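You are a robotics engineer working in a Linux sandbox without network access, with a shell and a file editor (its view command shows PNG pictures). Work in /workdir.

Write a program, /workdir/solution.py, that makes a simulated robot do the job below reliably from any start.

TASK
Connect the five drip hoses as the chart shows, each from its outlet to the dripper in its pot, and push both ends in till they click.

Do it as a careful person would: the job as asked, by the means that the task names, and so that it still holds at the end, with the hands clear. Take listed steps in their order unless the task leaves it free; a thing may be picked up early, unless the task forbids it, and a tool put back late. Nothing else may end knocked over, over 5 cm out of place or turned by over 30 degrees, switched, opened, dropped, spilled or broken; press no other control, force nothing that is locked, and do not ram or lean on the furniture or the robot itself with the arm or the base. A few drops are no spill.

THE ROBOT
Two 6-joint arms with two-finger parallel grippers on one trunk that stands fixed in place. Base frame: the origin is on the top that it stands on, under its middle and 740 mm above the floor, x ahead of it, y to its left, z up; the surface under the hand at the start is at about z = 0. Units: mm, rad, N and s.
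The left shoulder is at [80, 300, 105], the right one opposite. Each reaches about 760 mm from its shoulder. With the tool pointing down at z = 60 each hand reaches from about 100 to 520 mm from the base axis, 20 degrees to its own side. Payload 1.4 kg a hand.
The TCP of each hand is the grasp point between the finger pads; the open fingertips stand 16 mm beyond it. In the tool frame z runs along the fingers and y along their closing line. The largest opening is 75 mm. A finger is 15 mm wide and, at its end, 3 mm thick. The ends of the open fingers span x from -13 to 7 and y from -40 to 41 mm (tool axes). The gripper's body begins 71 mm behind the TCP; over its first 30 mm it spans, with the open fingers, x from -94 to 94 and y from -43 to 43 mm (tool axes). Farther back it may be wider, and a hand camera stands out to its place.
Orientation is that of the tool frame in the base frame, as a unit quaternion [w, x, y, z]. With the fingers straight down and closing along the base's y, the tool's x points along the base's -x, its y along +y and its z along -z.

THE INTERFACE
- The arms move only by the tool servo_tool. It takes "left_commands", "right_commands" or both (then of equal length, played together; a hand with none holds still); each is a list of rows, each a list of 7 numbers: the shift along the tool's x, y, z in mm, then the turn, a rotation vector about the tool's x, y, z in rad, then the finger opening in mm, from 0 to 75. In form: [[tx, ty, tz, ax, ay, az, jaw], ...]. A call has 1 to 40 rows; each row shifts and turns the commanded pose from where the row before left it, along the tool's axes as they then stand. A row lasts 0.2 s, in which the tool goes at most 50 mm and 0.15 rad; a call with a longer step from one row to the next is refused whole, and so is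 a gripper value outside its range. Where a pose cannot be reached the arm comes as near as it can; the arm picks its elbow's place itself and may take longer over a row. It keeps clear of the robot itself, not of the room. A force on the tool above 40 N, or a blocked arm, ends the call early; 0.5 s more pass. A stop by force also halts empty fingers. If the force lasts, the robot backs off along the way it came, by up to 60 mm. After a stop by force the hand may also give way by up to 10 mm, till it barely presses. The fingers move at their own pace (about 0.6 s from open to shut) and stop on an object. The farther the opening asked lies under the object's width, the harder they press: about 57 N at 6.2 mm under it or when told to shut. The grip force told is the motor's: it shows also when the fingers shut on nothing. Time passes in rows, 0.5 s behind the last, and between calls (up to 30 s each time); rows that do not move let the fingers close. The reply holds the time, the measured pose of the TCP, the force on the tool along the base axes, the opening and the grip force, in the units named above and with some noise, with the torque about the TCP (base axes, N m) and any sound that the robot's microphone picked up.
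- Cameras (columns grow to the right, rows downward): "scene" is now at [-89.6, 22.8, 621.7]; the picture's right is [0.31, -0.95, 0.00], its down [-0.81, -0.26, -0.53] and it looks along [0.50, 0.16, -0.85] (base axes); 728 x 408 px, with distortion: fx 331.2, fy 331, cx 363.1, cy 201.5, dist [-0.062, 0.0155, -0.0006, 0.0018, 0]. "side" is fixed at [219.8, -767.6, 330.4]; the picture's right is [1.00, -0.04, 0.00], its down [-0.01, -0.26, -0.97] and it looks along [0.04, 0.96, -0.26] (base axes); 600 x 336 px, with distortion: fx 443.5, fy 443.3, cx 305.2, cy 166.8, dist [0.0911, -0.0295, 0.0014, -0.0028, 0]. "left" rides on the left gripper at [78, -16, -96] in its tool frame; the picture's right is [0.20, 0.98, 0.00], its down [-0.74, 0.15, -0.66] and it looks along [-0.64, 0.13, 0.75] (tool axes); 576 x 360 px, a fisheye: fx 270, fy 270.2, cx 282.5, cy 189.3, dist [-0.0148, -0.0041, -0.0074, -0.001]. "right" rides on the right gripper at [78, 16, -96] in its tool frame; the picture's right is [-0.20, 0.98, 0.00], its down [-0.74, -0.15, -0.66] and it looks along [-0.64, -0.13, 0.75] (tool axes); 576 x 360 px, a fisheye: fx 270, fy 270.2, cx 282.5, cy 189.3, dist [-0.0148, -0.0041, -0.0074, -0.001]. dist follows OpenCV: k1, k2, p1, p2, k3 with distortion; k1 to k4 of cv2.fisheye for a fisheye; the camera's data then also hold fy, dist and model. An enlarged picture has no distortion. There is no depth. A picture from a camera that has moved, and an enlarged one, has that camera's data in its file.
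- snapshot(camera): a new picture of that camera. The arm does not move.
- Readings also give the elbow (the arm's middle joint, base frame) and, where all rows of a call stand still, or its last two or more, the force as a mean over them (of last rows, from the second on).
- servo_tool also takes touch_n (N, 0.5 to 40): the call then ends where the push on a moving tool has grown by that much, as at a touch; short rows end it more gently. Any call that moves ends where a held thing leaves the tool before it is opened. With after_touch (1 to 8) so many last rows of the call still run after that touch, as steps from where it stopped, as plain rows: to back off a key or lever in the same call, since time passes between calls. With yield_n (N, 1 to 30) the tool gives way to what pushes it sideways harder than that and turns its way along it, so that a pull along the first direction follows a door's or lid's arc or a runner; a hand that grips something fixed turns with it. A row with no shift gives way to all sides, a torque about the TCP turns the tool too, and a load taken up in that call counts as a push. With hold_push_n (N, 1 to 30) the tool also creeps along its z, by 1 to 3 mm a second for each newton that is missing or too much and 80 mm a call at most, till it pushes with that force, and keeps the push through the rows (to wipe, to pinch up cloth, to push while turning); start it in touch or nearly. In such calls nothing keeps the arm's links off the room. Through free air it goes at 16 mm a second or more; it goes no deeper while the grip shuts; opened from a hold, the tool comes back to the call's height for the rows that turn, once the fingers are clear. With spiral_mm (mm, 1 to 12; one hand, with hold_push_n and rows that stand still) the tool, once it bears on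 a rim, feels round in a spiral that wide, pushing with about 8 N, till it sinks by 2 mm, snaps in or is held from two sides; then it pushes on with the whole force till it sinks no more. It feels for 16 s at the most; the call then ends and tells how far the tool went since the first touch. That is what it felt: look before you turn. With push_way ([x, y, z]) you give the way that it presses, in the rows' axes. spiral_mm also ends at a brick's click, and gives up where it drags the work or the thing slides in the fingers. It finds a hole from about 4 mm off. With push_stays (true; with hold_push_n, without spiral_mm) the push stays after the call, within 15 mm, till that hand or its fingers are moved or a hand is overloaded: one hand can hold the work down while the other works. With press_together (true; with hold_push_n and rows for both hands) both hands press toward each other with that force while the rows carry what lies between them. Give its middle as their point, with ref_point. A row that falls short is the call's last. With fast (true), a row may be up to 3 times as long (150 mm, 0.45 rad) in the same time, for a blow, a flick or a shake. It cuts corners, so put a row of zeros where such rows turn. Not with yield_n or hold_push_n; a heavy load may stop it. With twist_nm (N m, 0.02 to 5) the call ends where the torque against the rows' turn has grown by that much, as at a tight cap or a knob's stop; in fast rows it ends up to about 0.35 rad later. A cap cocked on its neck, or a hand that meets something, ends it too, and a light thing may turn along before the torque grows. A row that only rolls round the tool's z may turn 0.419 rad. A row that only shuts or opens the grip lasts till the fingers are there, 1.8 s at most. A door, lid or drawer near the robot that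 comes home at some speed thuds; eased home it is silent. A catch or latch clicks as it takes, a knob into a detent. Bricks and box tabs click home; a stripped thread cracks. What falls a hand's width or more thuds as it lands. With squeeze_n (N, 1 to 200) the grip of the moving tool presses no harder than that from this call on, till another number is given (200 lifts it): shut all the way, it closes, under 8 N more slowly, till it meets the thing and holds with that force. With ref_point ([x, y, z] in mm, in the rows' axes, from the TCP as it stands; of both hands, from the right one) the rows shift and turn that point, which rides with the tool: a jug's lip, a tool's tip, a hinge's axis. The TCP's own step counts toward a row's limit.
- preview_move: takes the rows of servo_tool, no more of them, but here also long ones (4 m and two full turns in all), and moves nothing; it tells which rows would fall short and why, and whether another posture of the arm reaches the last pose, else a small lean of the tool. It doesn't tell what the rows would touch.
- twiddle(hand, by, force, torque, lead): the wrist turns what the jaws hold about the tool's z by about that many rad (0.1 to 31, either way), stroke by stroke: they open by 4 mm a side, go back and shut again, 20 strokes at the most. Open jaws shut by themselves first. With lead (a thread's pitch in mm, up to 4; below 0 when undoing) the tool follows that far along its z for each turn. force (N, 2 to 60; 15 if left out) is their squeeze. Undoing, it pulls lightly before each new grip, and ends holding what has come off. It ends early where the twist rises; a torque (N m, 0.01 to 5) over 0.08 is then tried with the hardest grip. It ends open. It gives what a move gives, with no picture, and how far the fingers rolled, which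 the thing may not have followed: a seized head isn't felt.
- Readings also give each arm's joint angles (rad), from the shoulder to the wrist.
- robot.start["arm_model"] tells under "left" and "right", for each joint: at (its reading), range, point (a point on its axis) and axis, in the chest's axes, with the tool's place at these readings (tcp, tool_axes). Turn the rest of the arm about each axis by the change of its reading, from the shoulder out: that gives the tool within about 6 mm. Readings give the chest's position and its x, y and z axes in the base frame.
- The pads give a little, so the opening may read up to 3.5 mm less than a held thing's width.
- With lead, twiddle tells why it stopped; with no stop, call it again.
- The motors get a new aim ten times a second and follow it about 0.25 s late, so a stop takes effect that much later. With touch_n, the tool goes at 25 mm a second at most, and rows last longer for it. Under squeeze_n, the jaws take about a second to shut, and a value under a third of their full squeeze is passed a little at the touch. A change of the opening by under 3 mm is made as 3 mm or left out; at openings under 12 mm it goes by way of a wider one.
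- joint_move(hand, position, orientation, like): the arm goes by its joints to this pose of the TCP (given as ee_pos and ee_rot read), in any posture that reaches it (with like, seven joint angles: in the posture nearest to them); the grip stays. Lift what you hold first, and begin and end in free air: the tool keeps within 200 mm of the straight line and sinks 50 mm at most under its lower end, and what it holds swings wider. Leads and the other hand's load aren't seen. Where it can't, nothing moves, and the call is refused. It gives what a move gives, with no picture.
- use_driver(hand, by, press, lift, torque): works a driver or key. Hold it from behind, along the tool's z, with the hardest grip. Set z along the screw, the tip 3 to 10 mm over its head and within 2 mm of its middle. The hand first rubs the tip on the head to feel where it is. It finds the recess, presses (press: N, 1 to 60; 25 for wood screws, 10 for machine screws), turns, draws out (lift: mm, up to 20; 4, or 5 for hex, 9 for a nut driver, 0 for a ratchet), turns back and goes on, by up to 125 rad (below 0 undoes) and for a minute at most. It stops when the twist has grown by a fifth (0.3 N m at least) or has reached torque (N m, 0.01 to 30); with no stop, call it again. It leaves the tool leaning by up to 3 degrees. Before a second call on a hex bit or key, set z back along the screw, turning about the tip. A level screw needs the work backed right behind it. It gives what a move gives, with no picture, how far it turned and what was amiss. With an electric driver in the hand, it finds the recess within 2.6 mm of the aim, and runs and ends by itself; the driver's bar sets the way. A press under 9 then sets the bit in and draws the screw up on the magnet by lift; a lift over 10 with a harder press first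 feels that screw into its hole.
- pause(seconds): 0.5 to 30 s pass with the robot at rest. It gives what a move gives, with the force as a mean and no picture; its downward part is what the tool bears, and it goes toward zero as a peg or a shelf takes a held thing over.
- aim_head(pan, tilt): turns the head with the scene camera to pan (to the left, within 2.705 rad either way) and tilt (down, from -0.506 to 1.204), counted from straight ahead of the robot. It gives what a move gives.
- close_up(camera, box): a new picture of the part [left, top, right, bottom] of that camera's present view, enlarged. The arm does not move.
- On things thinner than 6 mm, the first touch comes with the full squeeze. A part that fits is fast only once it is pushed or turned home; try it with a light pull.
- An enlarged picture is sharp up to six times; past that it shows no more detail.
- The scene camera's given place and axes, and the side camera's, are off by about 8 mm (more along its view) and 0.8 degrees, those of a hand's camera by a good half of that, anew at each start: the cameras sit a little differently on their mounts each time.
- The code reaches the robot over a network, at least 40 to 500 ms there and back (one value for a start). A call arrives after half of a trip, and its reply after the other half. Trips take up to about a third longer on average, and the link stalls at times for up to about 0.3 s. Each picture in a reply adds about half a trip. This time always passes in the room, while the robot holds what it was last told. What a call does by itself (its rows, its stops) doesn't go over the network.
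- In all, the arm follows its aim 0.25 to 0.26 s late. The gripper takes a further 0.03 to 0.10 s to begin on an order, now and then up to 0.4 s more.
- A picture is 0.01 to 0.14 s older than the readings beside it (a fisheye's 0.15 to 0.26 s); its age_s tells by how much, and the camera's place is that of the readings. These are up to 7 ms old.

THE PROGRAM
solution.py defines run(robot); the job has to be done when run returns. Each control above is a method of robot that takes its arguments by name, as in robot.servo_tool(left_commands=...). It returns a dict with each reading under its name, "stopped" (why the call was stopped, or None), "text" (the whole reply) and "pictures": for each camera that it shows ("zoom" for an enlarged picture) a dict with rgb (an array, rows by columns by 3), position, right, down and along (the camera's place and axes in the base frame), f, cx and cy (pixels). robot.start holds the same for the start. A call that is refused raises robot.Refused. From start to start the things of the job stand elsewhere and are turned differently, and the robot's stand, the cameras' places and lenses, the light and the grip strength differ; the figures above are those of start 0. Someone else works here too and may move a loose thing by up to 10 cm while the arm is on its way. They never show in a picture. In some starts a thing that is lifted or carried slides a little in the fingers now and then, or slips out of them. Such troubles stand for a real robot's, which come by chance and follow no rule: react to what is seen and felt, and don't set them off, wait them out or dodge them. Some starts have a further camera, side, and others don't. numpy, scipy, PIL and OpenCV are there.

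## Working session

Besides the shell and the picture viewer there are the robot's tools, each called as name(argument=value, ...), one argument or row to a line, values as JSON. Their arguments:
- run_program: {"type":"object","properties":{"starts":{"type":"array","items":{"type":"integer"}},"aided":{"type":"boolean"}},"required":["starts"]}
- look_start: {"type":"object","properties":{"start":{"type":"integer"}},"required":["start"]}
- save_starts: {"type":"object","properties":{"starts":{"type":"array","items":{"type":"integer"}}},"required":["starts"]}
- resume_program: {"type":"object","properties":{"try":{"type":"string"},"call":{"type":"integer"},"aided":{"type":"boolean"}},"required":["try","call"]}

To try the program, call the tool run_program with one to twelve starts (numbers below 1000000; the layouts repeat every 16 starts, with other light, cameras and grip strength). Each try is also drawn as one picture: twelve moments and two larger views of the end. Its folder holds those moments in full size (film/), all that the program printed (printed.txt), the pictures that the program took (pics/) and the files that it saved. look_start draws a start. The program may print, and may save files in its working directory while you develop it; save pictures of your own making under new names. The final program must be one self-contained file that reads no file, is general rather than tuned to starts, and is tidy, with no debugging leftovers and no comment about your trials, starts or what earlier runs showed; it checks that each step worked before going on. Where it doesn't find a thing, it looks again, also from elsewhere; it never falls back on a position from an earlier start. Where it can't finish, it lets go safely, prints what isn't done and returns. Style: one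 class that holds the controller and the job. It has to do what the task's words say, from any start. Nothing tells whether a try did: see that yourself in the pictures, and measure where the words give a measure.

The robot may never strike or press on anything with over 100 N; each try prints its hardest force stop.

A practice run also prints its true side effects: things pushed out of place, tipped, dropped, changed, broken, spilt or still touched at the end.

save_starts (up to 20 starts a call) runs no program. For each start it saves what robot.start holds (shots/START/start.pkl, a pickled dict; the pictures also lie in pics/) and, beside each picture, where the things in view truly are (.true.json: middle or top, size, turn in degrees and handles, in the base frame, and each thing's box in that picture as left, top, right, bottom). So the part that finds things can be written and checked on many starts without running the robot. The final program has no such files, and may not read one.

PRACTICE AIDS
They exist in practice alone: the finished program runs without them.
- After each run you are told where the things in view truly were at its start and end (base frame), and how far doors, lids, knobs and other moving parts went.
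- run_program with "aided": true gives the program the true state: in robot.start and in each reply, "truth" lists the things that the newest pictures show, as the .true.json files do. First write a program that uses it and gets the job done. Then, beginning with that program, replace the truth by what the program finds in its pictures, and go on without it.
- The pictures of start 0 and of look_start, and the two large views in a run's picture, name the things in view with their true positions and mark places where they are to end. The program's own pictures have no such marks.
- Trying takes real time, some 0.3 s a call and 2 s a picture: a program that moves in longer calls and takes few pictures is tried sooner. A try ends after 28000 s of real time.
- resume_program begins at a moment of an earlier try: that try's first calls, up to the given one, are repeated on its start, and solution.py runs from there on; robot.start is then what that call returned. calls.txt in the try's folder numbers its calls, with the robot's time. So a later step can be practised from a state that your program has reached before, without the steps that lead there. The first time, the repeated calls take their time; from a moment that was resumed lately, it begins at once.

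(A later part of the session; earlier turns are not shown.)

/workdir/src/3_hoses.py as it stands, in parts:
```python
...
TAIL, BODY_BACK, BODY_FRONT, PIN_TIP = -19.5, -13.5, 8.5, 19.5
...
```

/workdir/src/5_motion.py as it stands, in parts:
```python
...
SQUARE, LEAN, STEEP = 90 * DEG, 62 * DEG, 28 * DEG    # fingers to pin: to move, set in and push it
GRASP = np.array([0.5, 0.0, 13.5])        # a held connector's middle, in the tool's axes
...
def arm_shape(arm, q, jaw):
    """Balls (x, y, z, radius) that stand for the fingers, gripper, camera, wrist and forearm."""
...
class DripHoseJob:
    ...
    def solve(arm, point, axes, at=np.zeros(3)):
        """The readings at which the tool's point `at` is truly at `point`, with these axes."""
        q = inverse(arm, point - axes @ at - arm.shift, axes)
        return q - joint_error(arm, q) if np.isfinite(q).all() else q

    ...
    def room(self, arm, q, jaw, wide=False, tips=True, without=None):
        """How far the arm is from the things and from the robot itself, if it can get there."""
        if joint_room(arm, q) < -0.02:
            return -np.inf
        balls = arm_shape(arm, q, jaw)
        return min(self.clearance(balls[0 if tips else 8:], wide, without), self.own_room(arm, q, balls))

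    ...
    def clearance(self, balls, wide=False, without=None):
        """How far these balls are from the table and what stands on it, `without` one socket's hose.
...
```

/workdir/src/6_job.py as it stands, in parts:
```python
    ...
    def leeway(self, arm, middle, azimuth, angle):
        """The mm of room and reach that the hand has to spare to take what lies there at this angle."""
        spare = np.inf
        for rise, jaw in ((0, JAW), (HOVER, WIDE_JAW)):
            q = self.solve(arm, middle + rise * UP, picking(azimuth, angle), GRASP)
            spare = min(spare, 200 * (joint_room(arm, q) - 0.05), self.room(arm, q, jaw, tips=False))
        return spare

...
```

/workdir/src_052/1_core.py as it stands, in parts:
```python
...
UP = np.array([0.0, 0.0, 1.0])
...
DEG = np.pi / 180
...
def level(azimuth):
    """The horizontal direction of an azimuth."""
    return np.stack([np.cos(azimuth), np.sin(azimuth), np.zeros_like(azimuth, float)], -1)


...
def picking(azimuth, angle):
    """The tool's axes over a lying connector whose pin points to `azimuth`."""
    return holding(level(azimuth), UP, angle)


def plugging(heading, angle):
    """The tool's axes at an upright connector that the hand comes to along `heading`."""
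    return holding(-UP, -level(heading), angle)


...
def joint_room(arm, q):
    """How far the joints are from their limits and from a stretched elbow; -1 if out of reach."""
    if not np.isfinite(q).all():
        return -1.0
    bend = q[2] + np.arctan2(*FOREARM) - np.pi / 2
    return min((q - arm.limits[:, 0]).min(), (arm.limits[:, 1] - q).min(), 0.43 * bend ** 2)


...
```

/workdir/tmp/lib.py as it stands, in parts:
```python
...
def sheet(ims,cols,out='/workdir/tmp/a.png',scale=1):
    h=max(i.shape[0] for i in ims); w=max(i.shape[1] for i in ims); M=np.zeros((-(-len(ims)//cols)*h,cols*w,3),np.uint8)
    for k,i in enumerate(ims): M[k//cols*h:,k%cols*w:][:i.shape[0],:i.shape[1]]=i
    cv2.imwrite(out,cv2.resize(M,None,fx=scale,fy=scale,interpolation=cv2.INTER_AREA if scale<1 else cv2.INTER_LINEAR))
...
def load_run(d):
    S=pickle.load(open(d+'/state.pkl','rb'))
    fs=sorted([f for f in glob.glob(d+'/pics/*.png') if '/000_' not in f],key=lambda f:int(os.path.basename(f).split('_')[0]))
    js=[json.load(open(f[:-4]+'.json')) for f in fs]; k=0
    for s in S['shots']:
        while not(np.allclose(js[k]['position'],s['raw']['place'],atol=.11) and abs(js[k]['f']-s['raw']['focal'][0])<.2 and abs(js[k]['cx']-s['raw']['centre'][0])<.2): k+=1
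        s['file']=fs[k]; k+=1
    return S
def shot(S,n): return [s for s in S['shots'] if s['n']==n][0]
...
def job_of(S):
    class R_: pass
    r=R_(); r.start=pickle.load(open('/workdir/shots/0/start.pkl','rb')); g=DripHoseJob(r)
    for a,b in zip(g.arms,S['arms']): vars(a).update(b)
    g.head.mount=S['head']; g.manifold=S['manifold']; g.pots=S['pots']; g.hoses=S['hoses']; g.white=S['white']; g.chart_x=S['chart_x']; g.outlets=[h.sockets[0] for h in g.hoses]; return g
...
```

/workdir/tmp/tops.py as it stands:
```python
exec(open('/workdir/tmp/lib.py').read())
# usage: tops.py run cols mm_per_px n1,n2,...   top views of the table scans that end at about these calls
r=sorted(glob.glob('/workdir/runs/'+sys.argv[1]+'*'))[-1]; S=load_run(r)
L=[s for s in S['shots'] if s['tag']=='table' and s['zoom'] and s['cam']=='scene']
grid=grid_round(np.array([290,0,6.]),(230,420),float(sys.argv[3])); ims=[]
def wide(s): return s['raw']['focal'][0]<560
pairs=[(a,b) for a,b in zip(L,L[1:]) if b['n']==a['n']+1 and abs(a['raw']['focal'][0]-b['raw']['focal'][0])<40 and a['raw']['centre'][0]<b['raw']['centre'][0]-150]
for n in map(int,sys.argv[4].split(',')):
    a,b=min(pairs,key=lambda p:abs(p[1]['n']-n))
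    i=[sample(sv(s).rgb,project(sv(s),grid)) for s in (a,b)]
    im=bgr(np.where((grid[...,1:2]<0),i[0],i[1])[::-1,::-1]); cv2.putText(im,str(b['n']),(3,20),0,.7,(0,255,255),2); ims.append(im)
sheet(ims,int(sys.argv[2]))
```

```bash
cd /workdir; tmp/sum.sh 054
```

```text
## 054_start224
[62] brown R o4 [ 301 -191] 10 | w-4.3 T 16: SNAP 28:
[99] green L o1 [215 355] -10 | w-2.7 T 16: 28: 30: 30: SNAP 32:2
[144] green R MOVE [219 -92] 12 [140 9] -145 |
[167] green L blue [142 8] -10 | w-4.8 T 16: SNAP 28:
[203] grey R o5 [ 256 -187] 10 | w-3.4 T 16: 28: SNAP 30:
[241] grey L MOVE [181 176] 5 [265 84] 136 |
[267] grey R orange [201 142] 10 | w-3. T 16: SNAP 28:
[327] white L MOVE [151 199] 5 [220 84] 104 |
[350] white L o3 [180 217] -10 | w-3.6 T 16: 28: 30: 30: 32:3 33:5 34:5 35:3 SNAP 35:2
[399] white R purple [ 83 -115] 10 | w-2.8 T 16: 28: 30: 30: 32:3 SNAP 33:0
[443] black L o2 [266 380] -10 | w-4.2 T 16: SNAP 28:
[478] brown L yellow [266 256] -10 | w-4.3 T 16: 28: SNAP 30:
[516] black R MOVE [310 -22] 12 [140 -20] -148 |
[541] black L red [156 -17] -10 | w-3.4 T 16: 28: 30: 30: 32:3 33:5 34:5 35:4 35:3 SNAP 35:5 
end 601 1006 ring 0.26
## 054_start225
[62] NOTE snag black [ 383.2 -181. 6. ]
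[62] green L o1 [274 157] -10 | w-3.7 T 16: 28: SNAP 30: [101] NOTE snag black [ 383.6 -180.7 6. ]
[102] green R blue [ 301 -261] 10 | w-4. T 16: SNAP 28: [137] NOTE snag black [ 383.2 -181. 6. ]
[137] white L o3 [223 273] -10 | w-4.3 T 16: SNAP 28: [173] NOTE snag black [ 383.6 -180.7 6. ]
[174] white R purple [ 274 -182] 10 | w-5. T 16: SNAP 28: [213] NOTE snag black [ 382.9 -181.2 6. ]
[213] grey R o5 [ 250 -223] 10 | w-2.6 T 16: 28: 30: 30: SNAP 32:3 [253] NOTE snag black [ 378.8 -189.9 6. ]
[254] grey R orange [181 152] 10 | w-3. T 16: SNAP 28: [293] NOTE snag black [ 382.6 -180.7 6. ]
[293] brown R o4 [ 353 -300] 10 | w-4.3 T 16: SNAP 28:
[330] brown L yellow [315 122] -10 | w-2.7 T 16: 28: SNAP 30:
[367] black R MOVE [ 349 -229] 12 [ 230 -170] -113 |
[390] black R o2 [ 222 -179] 10 | w-4.6 T 16: SNAP 28:
[425] black L MOVE [390 162] 12 [230 249] 132 | [438] FAIL The black hose it was not taken cleanly
[446] black L MOVE [390 162] 12 [230 249] 132 | [459] FAIL The black hose it was not taken cleanly
[467] black L MOVE [390 162] 12 [230 249] 132 | [480] FAIL The black hose it was not taken cleanly
[488] black L MOVE [390 162] 12 [230 249] 132 | [501] FAIL The black hose it was not taken cleanly
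[509] black L MOVE [390 162] 12 [230 249] 132 | [521] FAIL The black hose it was not taken cleanly 
end 529 783 ring 
## 054_start239
[62] white L o3 [211 255] -10 | w-3. T 16: 28: SNAP 30:
[100] white R purple [ 151 -179] 10 | w-4.6 T 16: SNAP 28:
[134] green L o1 [339 337] -10 | w-4.4 T 16: SNAP 28:
[173] green R MOVE [290 -81] 12 [200 -50] -140 |
[196] green L blue [202 -50] -20 | [217] !! row 24 (left hand): the arm was blocked None w-3.1 T 16: SNAP 28:
[232] grey L o5 [289 323] -10 | w0.4 w-4.9 T 16: SNAP 28:
[278] grey R MOVE [ 246 -117] 12 [ 140 -110] -171 |
[301] grey R orange [ 143 -110] 10 | w-4.4 T 16: SNAP 28:
[341] brown R MOVE [ 365 -161] 12 [ 320 -170] -76 |
[365] brown R o4 [ 317 -169] 10 | w-4. T 16: SNAP 28:
[401] brown L yellow [376 263] -10 | [420] !! row 24 (left hand): the arm was blocked None w-2.3 [422] !! row 25 (left hand): the arm was blocked None w-3.1 T 16: 28: 30: SNAP 30:
[439] black L o2 [349 230] -10 | w-3.3 T 16: SNAP 28:
[480] black R MOVE [ 376 -208] 12 [200 -80] -143 |
[503] black L red [201 -80] -10 | w-4.8 T 16: SNAP 28: 
end 546 842 ring 0.39
## 054_start242
[62] NOTE snag black [311. -70.5 6. ]
[62] brown R o4 [ 199 -127] 10 | w-3.8 T 16: 28: 30: 30: 32:3 SNAP 33:1 [105] NOTE snag black [311.7 -70.5 6. ]
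[106] brown L yellow [248 320] -10 | w-3.5 T 16: 28: 30: 30: 32:4 SNAP 33:1 [147] NOTE snag black [311. -60.5 6. ]
[147] white L o3 [197 164] -10 | w-4.2 T 16: SNAP 28: [187] NOTE snag black [312. -60.5 6. ]
[187] white R MOVE [ 247 -271] 12 [ 215 -200] -88 | [210] NOTE snag black [313.6 -95.3 6. ]
[211] white R purple [ 206 -201] 10 | [222] NOTE stray [ 0. 0. 0. 0. -0. -0.] 13.174642238771652 w-4.7 T 16: SNAP 28: [245] NOTE snag black [305.6 -83. 6. ]
[245] grey L o5 [181 302] -10 | [248] FAIL The grey hose the left arm does not get there [255] NOTE snag black [305.6 -83. 6. ]
[255] green R o1 [ 287 -285] 40 | [274] !! row 24 (right hand): the arm was blocked None w-4.5 T 16: SNAP 28: [289] NOTE snag black [306. -85.2 6. ]
[289] green L MOVE [222 287] 5 [265 144] 74 | [314] NOTE snag black [304.6 -72.3 6. ]
[314] green L MOVE [261 174] 12 [155 39] -139 | [337] NOTE snag black [305.6 -81.3 6. ]
[338] green L blue [152 28] -30 | w0.4 w-5.5 T 16: SNAP 28: [379] NOTE snag black [354.5 -65.1 6. ]
[379] black R MOVE [ 310 -103] 5 [205 -50] -6 | [427] NOTE snag black [370.9 -86.6 6. ]
[427] grey L o5 [181 302] -10 | [430] FAIL The grey hose the left arm does not get there [437] NOTE snag black [371.4 -87.1 6. ]
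[437] grey L MOVE [181 302] 12 [215 249] 68 | [460] NOTE snag black [365.2 -80. 6. ]
[460] grey L o5 [206 252] -10 | w-3.1 T 16: 28: SNAP 30: [498] NOTE snag black [371.4 -87.1 6. ]
[499] grey R orange [ 53 -130] 10 | w0.1 w-0.2 w-0.1 w-0.7 w-4.3 T 16: SNAP 28: [577] NOTE snag black [367. -80.7 6. ]
[577] black R MOVE [ 280 -110] 5 [175 -80] 0 | [624] NOTE snag black [295.9 -10.8 6. ]
[624] black R MOVE [ 279 -139] 5 [ 130 -125] 35 | [642] !! short right hand out of reach, approached as far as the arm can: row 18 (row 18: the arm would meet the oth [644] FAIL The black hose the right arm stopped: out of reach [656] NOTE snag black [ 308.8 -101.3 6. ]
[656] black R MOVE [298 -10] 12 [ 275 -305] -57 | [670] NOTE resync [-0. 0. 0. -0. 0. -0.] 26.310325945373965
[685] black R o2 [ 277 -304] 10 | w-18.2 T [710] FAIL The black hose it did not stay in outlet 2
[739] black L MOVE [277 -65] 12 [305 294] 55 | [741] FAIL The black hose it is not where it was seen
[769] black L MOVE [269 182] 5 [160 129] 31 | [771] FAIL The black hose there is no room to take it
[799] black L MOVE [274 -64] 12 [305 294] 55 | [801] FAIL The black hose it is not where it was seen
[829] black L MOVE [253 168] 5 [280 9] 71 | [829] Traceback (most recent call last):
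  File "solution.py", line 1815, in run
  File "solution.py", line 1740, in run
  File "solution.py", line 1711, in attempt
  File "solution.py", line 1731, in connect_all
  File "solution.py", line 1797, in say
KeyError: 'dev abort' 
end 829 1608 ring 
## 054_start248
[62] white L o3 [202 328] -10 | w-3.3 T 16: 28: 30: 30: 32:5 SNAP 33:2
[108] white R purple [ 234 -121] 10 | w-4.6 T 16: SNAP 28:
[146] brown R o4 [ 329 -126] 10 | w-3.1 T 16: 28: 30: SNAP 30:
[188] brown L yellow [266 305] -10 | w-4.4 T 16: SNAP 28:
[222] grey L o5 [245 230] -10 | w-4.4 T 16: SNAP 28:
[257] grey R orange [ 209 -218] 10 | w-4.2 T 16: SNAP 28:
[292] black L MOVE [353 247] 12 [230 189] 110 |
[315] black R o2 [ 372 -187] 10 | [317] FAIL The black hose something lies against it
[324] black L o2 [222 192] -10 | w-4.5 T 16: SNAP 28:
[364] black R MOVE [ 372 -187] 12 [200 -95] -142 |
[387] black L red [200 -98] -10 | w-4.2 T 16: SNAP 28:
[426] green R o1 [ 401 -264] 20 | w-5.1 T 16: SNAP 28:
[465] green L MOVE [309 160] 12 [140 159] 173 |
[488] green L blue [141 168] -20 | w-4.1 T 16: 28: 30: 30: 32:1 [521] !! row 7 (left hand): the arm was blocked None 33:2 [523] !! row 10 (left hand): the arm was blocked None 34:4 [525] !! row 10 (left hand): the arm was blocked snap 35:3 [530] NOTE stray [ 0.1 0.1 -0.1 0.1 0.1 0. ] 14.312121688413573 
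end 542 931 ring 0.35
## 054_start250
[62] brown R o4 [ 194 -173] 10 | w-4.2 T 16: 28: 30: 30: SNAP 32:3
[107] brown L yellow [195 276] -10 | w-3.7 T 16: 28: 30: 30: 32:6 [138] !! row 6 (left hand): the force on the tool passed its limit at 40 N (the readings are from after the stop) sn 33:4
[147] black R o2 [ 276 -192] 10 | w-4.7 T 16: SNAP 28:
[188] black L MOVE [251 258] 12 [200 339] 93 |
[215] black L red [190 336] -40 | [227] FAIL The black hose a pose is out of reach
[241] black L red [174 346] 20 | w-1.8 w-0.4 w-0.3 w-3.8 T 16: 28: SNAP 30:
[306] green L o1 [233 152] -10 | w-4.8 T 16: 28: SNAP 30:
[348] green R blue [ 198 -195] 10 | w-4.2 T 16: SNAP 28:
[387] grey R o5 [ 255 -322] 10 | w-2.7 T 16: 28: 30: 30: SNAP 32:1
[430] grey L orange [143 111] -40 | w-3.7 T 16: SNAP 28:
[482] white L MOVE [129 159] 5 [250 39] 106 |
[505] white L o3 [141 116] -10 | w-4.6 T 16: SNAP 28:
[545] white R purple [ 93 -106] 10 | w-3.2 T 16: SNAP 28: 
end 588 953 ring 0.27
```

```bash
cd /workdir; python3 tmp/tops.py 054_start225 3 1.6 62,293,367,425,446,509; sed -n '/\[425 .*==/,/\[446/p' runs/054_start225/log.txt | cut -c1-170;  sed -n '/\[488 .*==/,$p' runs/054_start248/log.txt | cut -c1-190 | tail -32
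```

```text
[425 645] == black left MOVE [390.7 162.2   6. ] 12.0 [230.  249.5   6. ] 132
[427 652] seen [1.3 2.  0. ] 3.2 0.99 clutter 0.0
[437 661] down off [ 1.1 -1.7 11.3] w 23.7 F [-3.8, 3.3, 9.4]
[438 662] shut off [ 0.4 -1.4  5.1] w 0.0 F [-1.8, -0.8, 8.4]
[438 662] FAIL The black hose it was not taken cleanly
[444 672] digits [0.4 0.1 0. ]
[446 672] green 0 []
[497 869] shut off [ 0.2 -4.7  2.1] w 11.1 F [1.9, -0.9, 7.6]
[499 870] pin 0 [2.2 0.1 1.2] [ 0.4 -0.1 -0.8] 0.62
[502 877] pin 0 [-0.  -0.1  0. ] [-0.3  0.1  0.6] 0.72
[502 877] socket [ 5.2  1.7 -3.9] 0.53
[504 879] pin 0 [ 0.  -0.1  0. ] [-0.2  0.   0.3] 0.64
[504 879] socket [-0.3  0.4  0.6] 0.55
[508 884] lowered off [ 0.9 -0.6  3.2] w 11.1 F [-1.5, 0.7, 2.1]
[510 891] worked off [-3.1 -0.8 -4.1] w 11.1 F [1.3, -0.3, 0.4]
[512 895] pivoted off [-4.2  0.2  0.1] w 26.0 F [-5.5, 3.8, -1.6]
[513 895] tilt 
[515 900] push 16 1 0  off [-3.6  0.3 -4.9] w 11.1 F [0.6, 0.0, 14.6]
[516 902] push 28 2 0  off [-4.4 -0.  -8. ] w 11.1 F [-0.2, -0.3, 17.0]
[517 905] push 30 4.5 0  off [-4.7  0.3 -8.2] w 11.1 F [-0.5, -0.4, 15.4]
[518 908] push 30 7 0  off [-4.3 -0.4 -8.7] w 11.1 F [1.5, -0.4, 16.6]
[520 911] push 32 3 0 [(1, [495.0, 25.0, 109.0])] off [-3.8  0.3 -8.7] w 11.1 F [-1.3, 1.0, 15.7]
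[521 911] !! servo_tool stopped in row 7 (left hand): the arm was blocked; the commanded pose is now the measured one None
[522 913] push 33 0 0 [(2, [496.0, 24.0, 108.0])] off [ 0.1 -1.3 -5.4] w 11.1 F [-0.9, -1.7, 1.2]
[523 913] !! servo_tool stopped in row 10 (left hand): the arm was blocked; the commanded pose is now the measured one None
[524 916] push 34 -2.5 0 [(4, [496.0, 24.0, 108.0])] off [-0.2 -1.6 -5.6] w 11.1 F [1.1, -0.6, 3.4]
[525 916] !! servo_tool stopped in row 10 (left hand): the arm was blocked; the commanded pose is now the measured one snap
[526 920] push 35 0 3 [(3, [496.0, 24.0, 108.0])] off [-0.6 -2.2 -6.4] w 11.1 F [-0.6, 0.1, 3.6]
[530 929] NOTE stray [ 0.1  0.1 -0.1  0.1  0.1  0. ] 14.312121688413573
[533 931] ring outlet 1 0.03
[534 931] ring the blue pot 0.17
[535 931] ring outlet 2 0.13
[536 931] ring the red pot 0.13
[537 931] ring outlet 3 0.01
[538 931] ring the purple pot 0.00
[539 931] ring outlet 4 0.03
[540 931] ring the yellow pot 0.14
[541 931] ring outlet 5 0.01
[542 931] ring the orange pot 0.35
```

View /workdir/tmp/a.png

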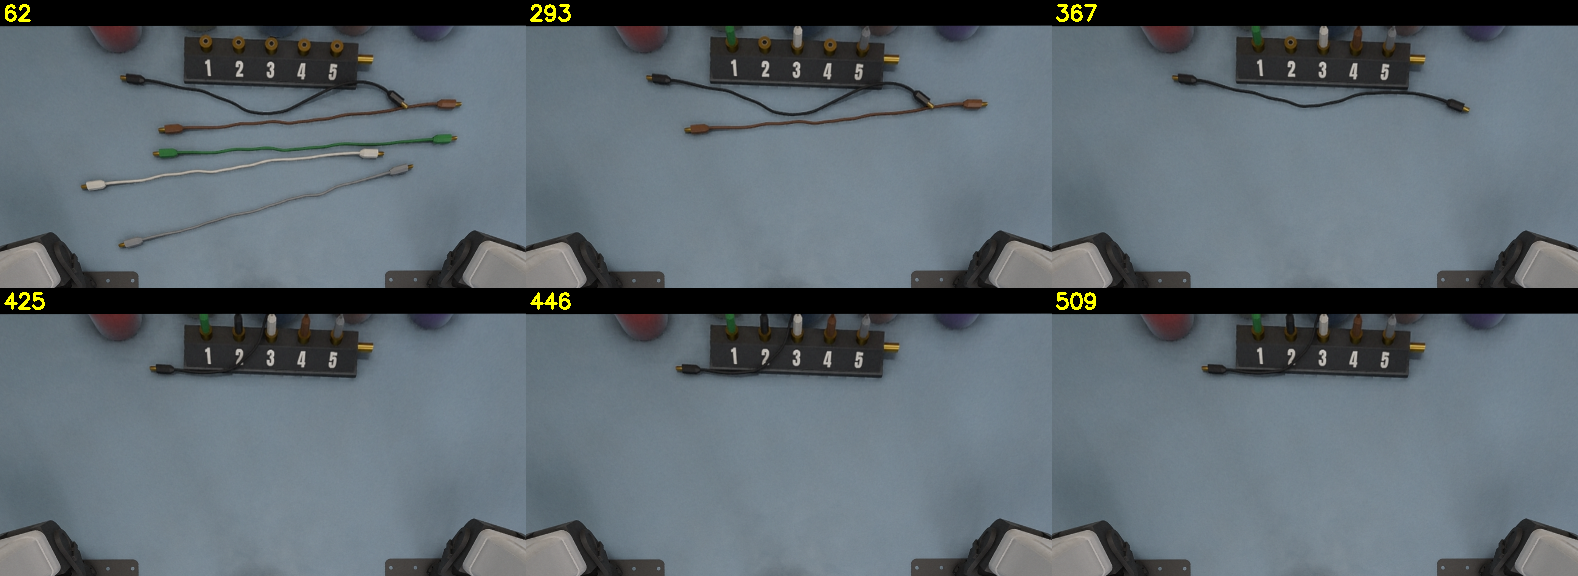

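```bash
cd /workdir; cat > tmp/t15.py <<'E'
exec(open('/workdir/tmp/lib.py').read())
S=load_run('/workdir/runs/054_start225'); g=job_of(S); m=g.manifold; arm=g.arms[0]; print(m.place,m.axes[:,0])
mid=np.array([392,164.2,6]); print((mid-m.place)@m.axes)
for az in (86,):
  for flip in (0,np.pi):
    q=g.solve(arm,mid,picking(az*DEG+flip,SQUARE),GRASP); print(q,joint_room(arm,q),g.leeway(arm,mid,az*DEG+flip,SQUARE))
    if np.isfinite(q).all():
        B=arm_shape(arm,q,24)
        for b in B:
            c=g.clearance(b[None])
            if c<14: print(((b[:3]-m.place)@m.axes).round(),c.round(1))
s=shot(S,427); print([(t['name'],t['centre'],t.get('size')) for t in s['truth'] if 'manifold' in t['name'] or 'black' in t['name']])
ims=[cv2.imread(s['file'])[::-1,::-1]]
import re
fs=sorted(glob.glob('/workdir/runs/054_start225/film/*.png')); print(fs)
sheet([cv2.resize(ims[0],None,fx=2,fy=2)],1)
E
python3 tmp/t15.py; grep -E '^\[425' runs/054_start225/log.txt
```

```text
[419.7  -13.11   0.  ] [-0.03 -1.   -0.  ]
[-176.27  -33.66    6.  ]
[ 0.49  0.44  1.7   0.94  1.54 -1.06] 0.5966406907669844 2.764784213182706
[-183.  -48.    3.] 3.4
[-182.  -19.    3.] 3.4
[-169.  -49.    3.] 3.4
[-168.  -19.    3.] 3.4
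[-152.  -16.   19.] 12.1
[-136.  -12.   34.] 2.8
[-121.  -10.   44.] 6.8
[-107.   -7.   53.] 4.0
[-91.  -6.  58.] 5.6
[0.25 0.34 1.84 0.9  1.54 1.84] 0.21902671291969522 -0.33521175625387656
[-169.  -19.    3.] 3.4
[-170.  -49.    3.] 3.4
[-183.  -19.    3.] 3.4
[-184.  -48.    3.] 3.4
[-230.   -6.   44.] 6.0
[-244.   -2.   53.] 0.1
[-260.    0.   58.] -0.3
[-276.    2.   63.] 5.5
[('black drip hose', [433.0, 31.0, 73.0], None), ('black hose connector', [401.0, 160.0, 6.0], [12.0, 12.0, 39.0]), ('black hose connector', [431.0, 34.0, 53.0], [12.0, 12.0, 39.0])]
['/workdir/runs/054_start225/film/00_0s.png', '/workdir/runs/054_start225/film/01_30s.png', '/workdir/runs/054_start225/film/02_56s.png', '/workdir/runs/054_start225/film/03_99s.png', '/workdir/runs/054_start225/film/04_138s.png', '/workdir/runs/054_start225/film/05_180s.png', '/workdir/runs/054_start225/film/06_265s.png', '/workdir/runs/054_start225/film/07_328s.png', '/workdir/runs/054_start225/film/08_456s.png', '/workdir/runs/054_start225/film/09_630s.png', '/workdir/runs/054_start225/film/10_699s.png', '/workdir/runs/054_start225/film/11_785s.png']
[425 645] green 0 []
[425 645] black 0 [(390, 162, 87, 1.0, 0)]
[425 645] white 0 []
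[425 645] brown 0 []
[425 645] grey 0 []
[425 645] == black left MOVE [390.7 162.2   6. ] 12.0 [230.  249.5   6. ] 132
```

View /workdir/tmp/a.png

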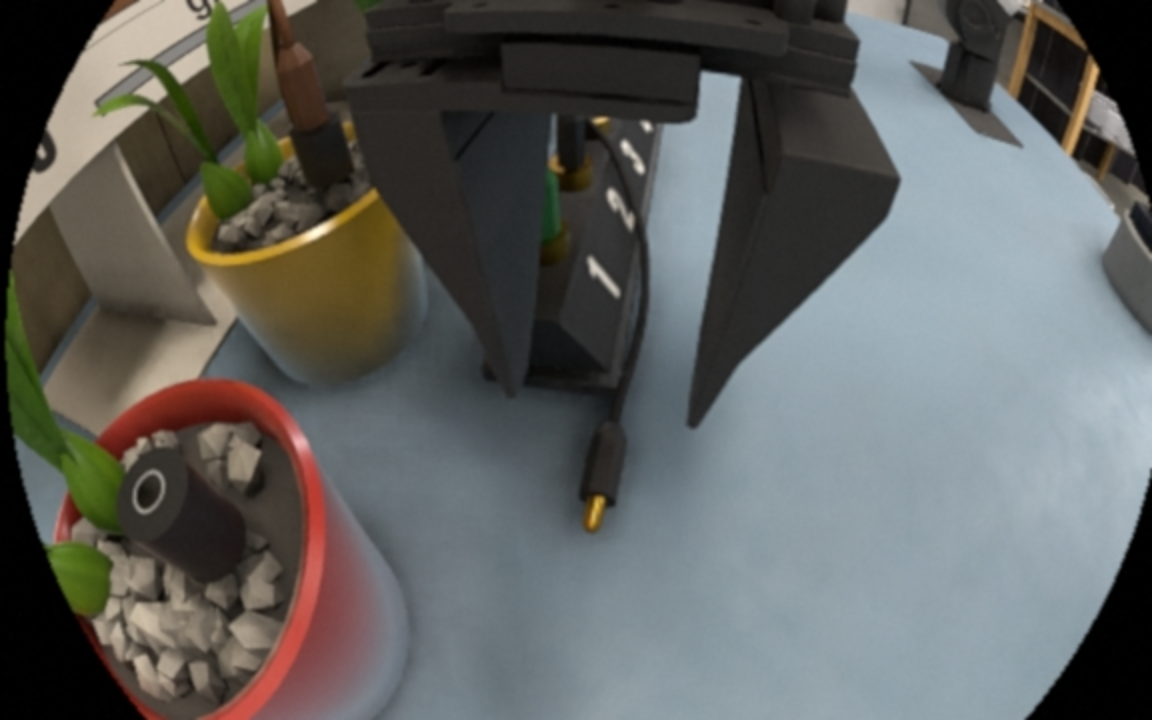

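```bash
cd /workdir; python3 tmp/tops.py 054_start242 3 1.6 62,379,427,577,624,656,685,739,769; grep -E '^\[(379|3[89][0-9]|4[012][0-9]|57[7-9]|5[89][0-9]|6[0-9][0-9]) ' runs/054_start242/log.txt | grep -E '==|lift|hold|drawn|set down|digits|!!|shut|FAIL' | cut -c1-330
```

```text
[379 708] == black right MOVE [ 310.  -103.2    6. ] 5.0 [205.  -50.5   6. ] -6
[386 723] hold off [-0.8 -0.2  1.2] w 30.0 F [-1.7, 0.8, 2.3]
[388 726] lifting 6 off [-3.6  1.8  3.7] w 18.5 F [1.0, -0.6, -14.4]
[389 728] lifting 8 off [-3.9  1.9  4.4] w 18.5 F [-1.2, 1.5, -16.8]
[390 729] lifting 10 off [-4.3  2.9  5. ] w 18.5 F [1.5, -1.5, -16.2]
[391 730] lifting 12 off [-4.   2.5  5.5] w 18.5 F [0.1, 0.5, -18.4]
[392 731] lifting 14 off [-3.2  2.9  6.3] w 18.5 F [2.2, -1.6, -19.3]
[393 732] lifting 16 off [-3.6  1.9  6.5] w 18.5 F [1.0, 0.0, -18.5]
[394 733] lifting 18 off [-1.3 -0.   8.3] w 18.5 F [-0.2, -0.3, -20.6]
[395 734] lifting 20 off [ 1.7 -3.4 12.1] w 18.5 F [0.1, 0.7, -22.2]
[396 735] lifting 22 off [ 5.8 -6.6 17. ] w 18.5 F [1.2, -1.6, -22.2]
[405 749] shut off [-2.9 -1.1 -9.1] w 1.7 F [-0.7, -1.3, 1.0]
[412 771] drawn off [ 7.7 -8.8 20.9] w 18.5 F [1.4, -0.6, -19.6]
[414 774] set down off [ 1.9 -5.   1.6] w 18.5 F [3.0, -1.4, -0.8]
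[425 797] digits [ 3.3 -5.6  0. ]
[427 797] == grey left PLUG outlet 5 [181.7 302.2   6. ] -10
[577 1051] == black right MOVE [ 280.7 -110.6    6. ] 5.0 [175.  -80.5   6. ] 0
[584 1066] hold off [-0.5 -0.6  1.1] w 30.0 F [-1.5, -0.4, 2.8]
[586 1070] lifting 6 off [-3.   1.4  3. ] w 18.5 F [1.9, -0.1, -13.2]
[587 1071] lifting 8 off [-3.7  2.1  3.8] w 18.5 F [2.8, -1.7, -15.3]
[588 1072] lifting 10 off [-3.3  1.9  4.2] w 18.5 F [0.1, 0.9, -17.4]
[589 1073] lifting 12 off [-2.9  2.   4.5] w 18.5 F [0.4, 0.4, -19.5]
[590 1074] lifting 14 off [-2.4  1.5  4.9] w 18.5 F [-0.9, 2.2, -20.0]
[591 1075] lifting 16 off [-2.   1.4  6.2] w 18.5 F [-1.8, 2.4, -22.5]
[592 1076] lifting 18 off [0.  0.1 8.5] w 18.5 F [-0.4, -0.9, -21.9]
[593 1077] lifting 20 off [ 3.  -1.7 11.1] w 18.5 F [-0.5, 0.2, -22.1]
[594 1078] lifting 22 off [ 5.1 -4.2 15.6] w 18.5 F [-1.6, 1.3, -22.6]
[603 1094] shut off [-3.  -3.  -8.3] w 1.7 F [-0.4, 0.4, 0.3]
[609 1104] drawn off [ 6.7 -6.2 19.1] w 18.5 F [-0.1, -1.3, -19.8]
[611 1107] set down off [ 5.  -8.6  6.8] w 18.5 F [2.4, -1.5, 0.3]
[622 1131] digits [18.1 -9.1  0. ]
[624 1131] == black right MOVE [ 279.1 -139.5    6. ] 5.0 [ 130.  -125.5    6. ] 35
[631 1147] hold off [-1.2 -0.3  3.6] w 30.4 F [-1.2, 1.3, 2.0]
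[633 1151] lifting 6 off [-5.1  0.6  6.9] w 18.5 F [0.6, -0.4, -10.9]
[634 1152] lifting 8 off [-3.9  1.5  7.2] w 18.5 F [-3.0, 3.5, -12.9]
[635 1153] lifting 10 off [-4.5  0.7  7.9] w 18.5 F [0.2, -0.3, -13.8]
[636 1154] lifting 12 off [-4.8  0.7  8.7] w 18.5 F [-0.7, -1.3, -12.7]
[637 1155] lifting 14 off [-5.1  0.5  9.6] w 18.5 F [-3.8, 5.2, -18.1]
[638 1156] lifting 16 off [-4.1  0.7 10.4] w 18.5 F [-2.0, 2.2, -16.4]
[639 1157] lifting 18 off [-2.9 -1.1 13.8] w 18.5 F [1.6, -1.7, -17.2]
[640 1158] lifting 20 off [-1.7 -2.4 15.4] w 18.5 F [-0.8, 2.7, -18.9]
[642 1158] !! short right hand out of reach, approached as far as the arm can: row 18 (row 18: the arm would meet the other arm; short by 19.0 mm and 0.0 rad)
[644 1172] set down off [ 3.5 -6.   5.7] w 18.5 F [2.1, -3.7, -0.1]
[644 1172] FAIL The black hose the right arm stopped: out of reach
[654 1188] digits [ 7.2 -7.3  0. ]
[656 1188] == black right MOVE [298.7 -10.4   6. ] 12.0 [ 275.  -305.5    6. ] -57
[669 1211] shut off [-4.4  1.7  0.6] w 10.6 F [-2.3, -1.4, 4.1]
[683 1240] digits [ 9.3 18.7  0. ]
[685 1240] == black right PLUG outlet 2 [ 277.7 -304.5    6. ] 10
[694 1259] shut off [-3.4 -2.  -5.1] w 11.2 F [0.1, -0.1, 1.6]
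```

View /workdir/tmp/a.png

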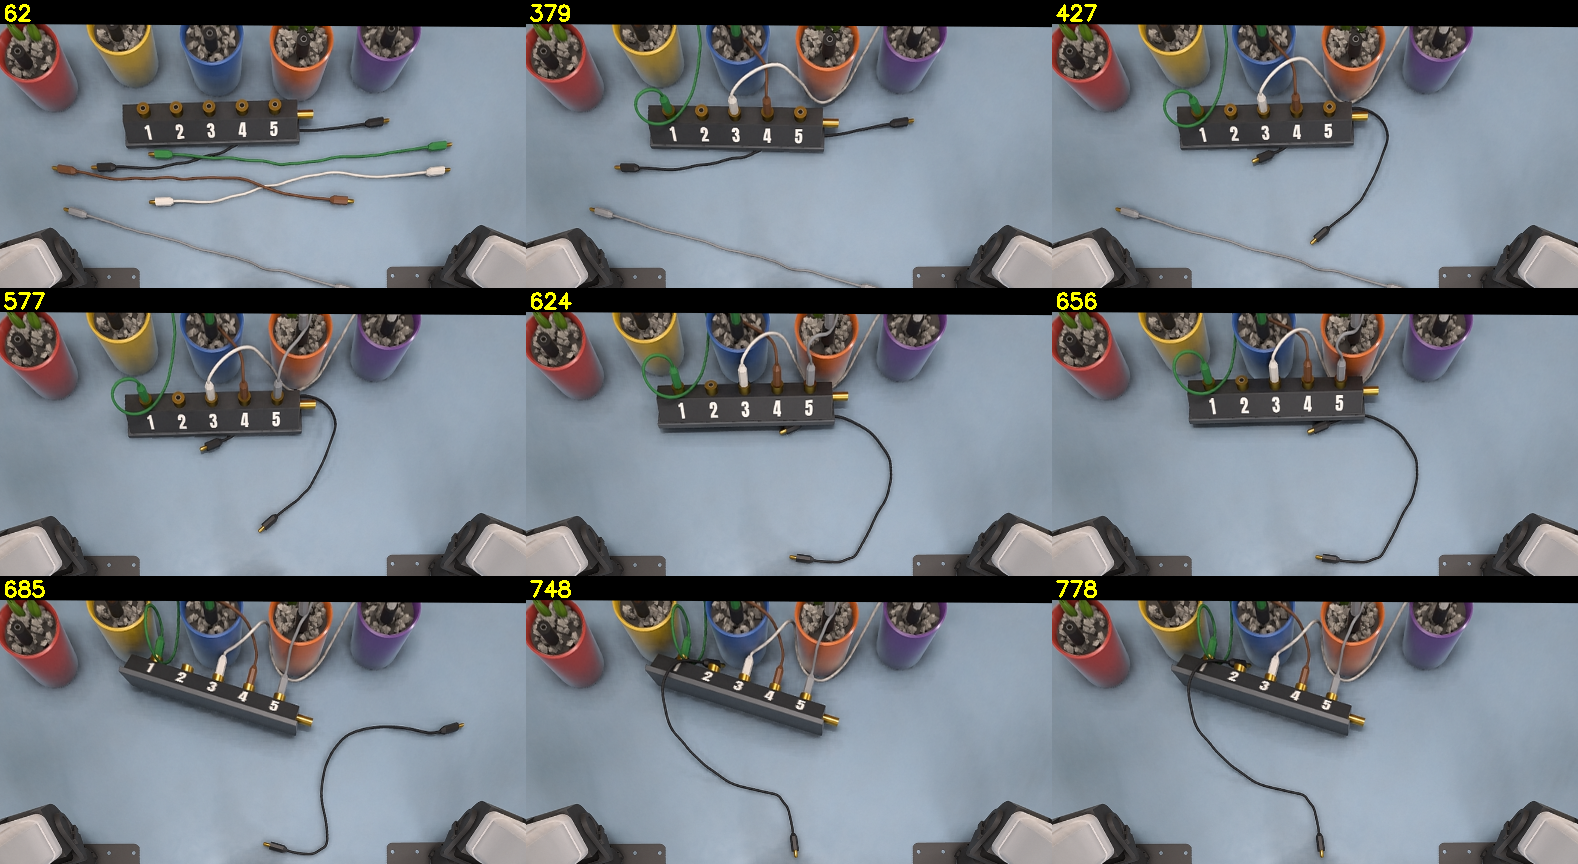

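```bash
cd /workdir; sed -n '/\[215 .*==/,/\[30[0-9] /p' runs/054_start250/log.txt | cut -c1-170 | grep -v ' pin ' | head -50; cat > tmp/t15.py <<'E'
exec(open('/workdir/tmp/lib.py').read())
S=load_run('/workdir/runs/054_start250'); g=job_of(S); arm=g.arms[0]; socket=g.pots['red'].dripper; print(socket.place,arm.limits.T)
for heading in np.arange(-70,71,10)*DEG:
    poses = [g.solve(arm, socket.place + (PIN_TIP + gap) * UP-back*level(heading), plugging(heading, angle), GRASP) for gap, back,angle in ((70,60,LEAN),(45,0, LEAN), (-7,0, LEAN), (-7,0, STEEP))]
    print(round(heading/DEG),[round(joint_room(arm,q),2) for q in poses],[round(g.room(arm,q,12,tips=False,without=socket)) for q in poses],poses[0],poses[2])
E
python3 tmp/t15.py
```

```text
[215 363] == black left PLUG the red pot [190.  336.8   6. ] -40
[217 372] seen [-1.   0.4  0. ] 0.0 1.09 clutter 0.0
[224 380] down off [-0.6 -0.1 -0.2] w 23.9 F [-0.1, -6.5, 10.2]
[225 382] shut off [-1.4  2.6 -0.2] w 11.2 F [0.1, -3.2, 5.3]
[227 384] FAIL The black hose a pose is out of reach
[238 404] digits [0.1 0.1 0. ]
[240 404] green 0 [(233, 152, 87, 1.1, 0), (197, -295, -93, 1.09, 0)]
[240 404] black 0 [(174, 346, 107, 1.01, 19)]
[240 404] white 6 [(100, -110, -95, 0.93, 0)]
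[240 404] brown 0 []
[240 404] grey 14 [(145, 115, 106, 1.04, 0), (255, -322, -75, 0.89, 0)]
[241 404] == black left PLUG the red pot [174.  346.2   6. ] 20
[243 412] seen [-1.3  0.7  0. ] 0.8 1.07 clutter 2.0
[251 422] down off [ 3.9 -2.4  3. ] w 23.9 F [2.1, -10.0, 17.7]
[252 424] shut off [-2.7  5.7  3. ] w 10.8 F [1.2, -3.1, 7.3]
[257 434] socket [ 0.7  1.7 -1.1] 0.64
[259 436] socket [ 0.2 -0.   0.4] 0.62
[264 440] socket [ 0.   0.3 -0.3] 0.62
[266 442] lowered off [ 1.1 -0.1 -2.1] w 10.8 F [-3.0, 0.3, 1.3]
[268 449] worked off [ 2.4 -0.8 -1.8] w 10.8 F [-1.3, 0.9, 1.0]
[270 456] worked off [ 2.3  0.2 -0.4] w 10.8 F [-1.1, -0.9, 0.0]
[272 457] socket [ 0.6 -1.1  0.2] 0.61
[277 461] socket [-0.5  0.9 -0.1] 0.60
[279 464] lowered off [ 0.6  0.3 -2.1] w 10.8 F [-2.3, 0.5, 0.7]
[281 471] worked off [ 1.4 -0.3 -0.3] w 10.8 F [-0.9, 0.1, 2.5]
[283 472] socket [-0.1 -1.  -0.1] 0.62
[287 475] socket [0.4 0.5 0.1] 0.62
[289 478] lowered off [-3.  -0.9 -3.5] w 10.8 F [-2.9, 1.0, 1.4]
[291 485] worked off [-3.  -0.3 -3.8] w 10.8 F [-3.7, -1.4, 1.6]
[293 490] pivoted off [-0.6  1.7 -1.8] w 25.7 F [-2.4, -0.3, -1.9]
[294 490] tilt 
[296 494] push 16 1 0  off [-3.7 -3.3 -4.2] w 11.2 F [3.1, 0.4, 13.5]
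[297 496] push 28 2 0  off [-4.1 -2.8 -7.2] w 11.2 F [3.0, 0.4, 14.7]
[298 496] !! servo_tool None snap
[298 499] push 30 4.5 0  off [ -4.4  -2.9 -10.1] w 11.2 F [2.4, -0.4, 11.6]
[304 508] digits [0.1 0.1 0. ]
[317.61 302.72  94.14] [[-2.58 -1.54  0.03 -1.54  0.03 -2.06]
 [ 3.02  2.06  3.05  1.54  3.11  2.06]]Traceback (most recent call last):
  File "/workdir/tmp/t15.py", line 5, in <module>
    print(round(heading/DEG),[round(joint_room(arm,q),2) for q in poses],[round(g.room(arm,q,12,tips=False,without=socket)) for q in poses],poses[0],poses[2])
                                                                          ~~~~~^^^^^^^^^^^^^^^^^^^^^^^^^^^^^^^^^^^^^^^^^^^^
OverflowError: cannot convert float infinity to integer
```

```bash
cd /workdir; sed -i 's/\[round(g.room(arm,q,12,tips=False,without=socket)) for q in poses\]/np.round([g.room(arm,q,12,tips=False,without=socket) for q in poses])/; s/round(joint_room(arm,q),2)/round(float(joint_room(arm,q)),2)/' tmp/t15.py; python3 tmp/t15.py
```

```text
[317.61 302.72  94.14] [[-2.58 -1.54  0.03 -1.54  0.03 -2.06]
 [ 3.02  2.06  3.05  1.54  3.11  2.06]]
-70 [-0.45, -0.09, 0.02, 0.34] [-inf -inf  15.  51.] [-0.8   0.12  1.69  1.99  0.68 -2.39] [-0.57  0.01  2.07  1.42  0.56 -2.04]
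-60 [-0.33, 0.14, 0.33, 0.43] [-inf  20.  20.  51.] [-0.85 -0.03  1.82  1.86  0.61 -2.22] [-0.59 -0.16  2.21  1.18  0.52 -1.73]
-50 [-0.18, 0.42, 0.49, 0.51] [-inf  35.  30.  51.] [-0.9  -0.2   1.95  1.72  0.56 -2.  ] [-0.58 -0.36  2.36  0.9   0.53 -1.35]
-40 [0.0, 0.57, 0.56, 0.58] [-9. 59. 32. 51.] [-0.92 -0.41  2.07  1.54  0.52 -1.7 ] [-0.55 -0.57  2.5   0.64  0.6  -0.98]
-30 [0.22, 0.66, 0.45, 0.63] [21. 52. 34. 51.] [-0.91 -0.64  2.19  1.31  0.53 -1.31] [-0.49 -0.75  2.61  0.46  0.75 -0.67]
-20 [0.46, 0.59, 0.37, 0.67] [20. 36. 29. 51.] [-0.83 -0.89  2.3   1.07  0.64 -0.87] [-0.38 -0.9   2.68  0.36  0.97 -0.41]
-10 [0.44, 0.55, 0.33, 0.7] [-0. 28. 20. 51.] [-0.57 -1.1   2.37  0.88  0.96 -0.43] [-0.21 -1.    2.72  0.33  1.27 -0.2 ]
0 [0.35, 0.54, 0.32, 0.7] [-3. 29. 21. 51.] [ 0.01 -1.19  2.4   0.8   1.61 -0.01] [ 0.01 -1.04  2.73  0.32  1.61 -0.02]
10 [0.44, 0.55, 0.33, 0.7] [14. 40. 33. 51.] [ 0.59 -1.09  2.37  0.88  2.26  0.4 ] [ 0.22 -1.    2.72  0.33  1.95  0.17]
20 [0.46, 0.59, 0.37, 0.67] [42. 57. 36. 51.] [ 0.84 -0.88  2.29  1.08  2.57  0.84] [ 0.39 -0.9   2.68  0.36  2.24  0.38]
30 [0.22, 0.65, 0.45, 0.63] [71. 79. 34. 51.] [ 0.92 -0.63  2.19  1.32  2.67  1.29] [ 0.5  -0.75  2.61  0.46  2.46  0.64]
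40 [-0.0, 0.5, 0.5, 0.57] [97. 81. 33. 51.] [ 0.93 -0.4   2.07  1.54  2.69  1.67] [ 0.57 -0.56  2.5   0.64  2.61  0.95]
50 [-0.19, 0.42, 0.43, 0.51] [-inf  76.  31.  51.] [ 0.91 -0.2   1.95  1.72  2.65  1.97] [ 0.59 -0.36  2.35  0.91  2.68  1.33]
60 [-0.33, 0.14, 0.35, 0.43] [-inf  52.  29.  51.] [ 0.86 -0.03  1.82  1.87  2.59  2.19] [ 0.6  -0.16  2.2   1.18  2.69  1.7 ]
70 [-0.45, -0.1, 0.05, 0.34] [-inf -inf  25.  51.] [0.81 0.12 1.68 1.99 2.52 2.36] [0.58 0.01 2.07 1.42 2.64 2.01]
```

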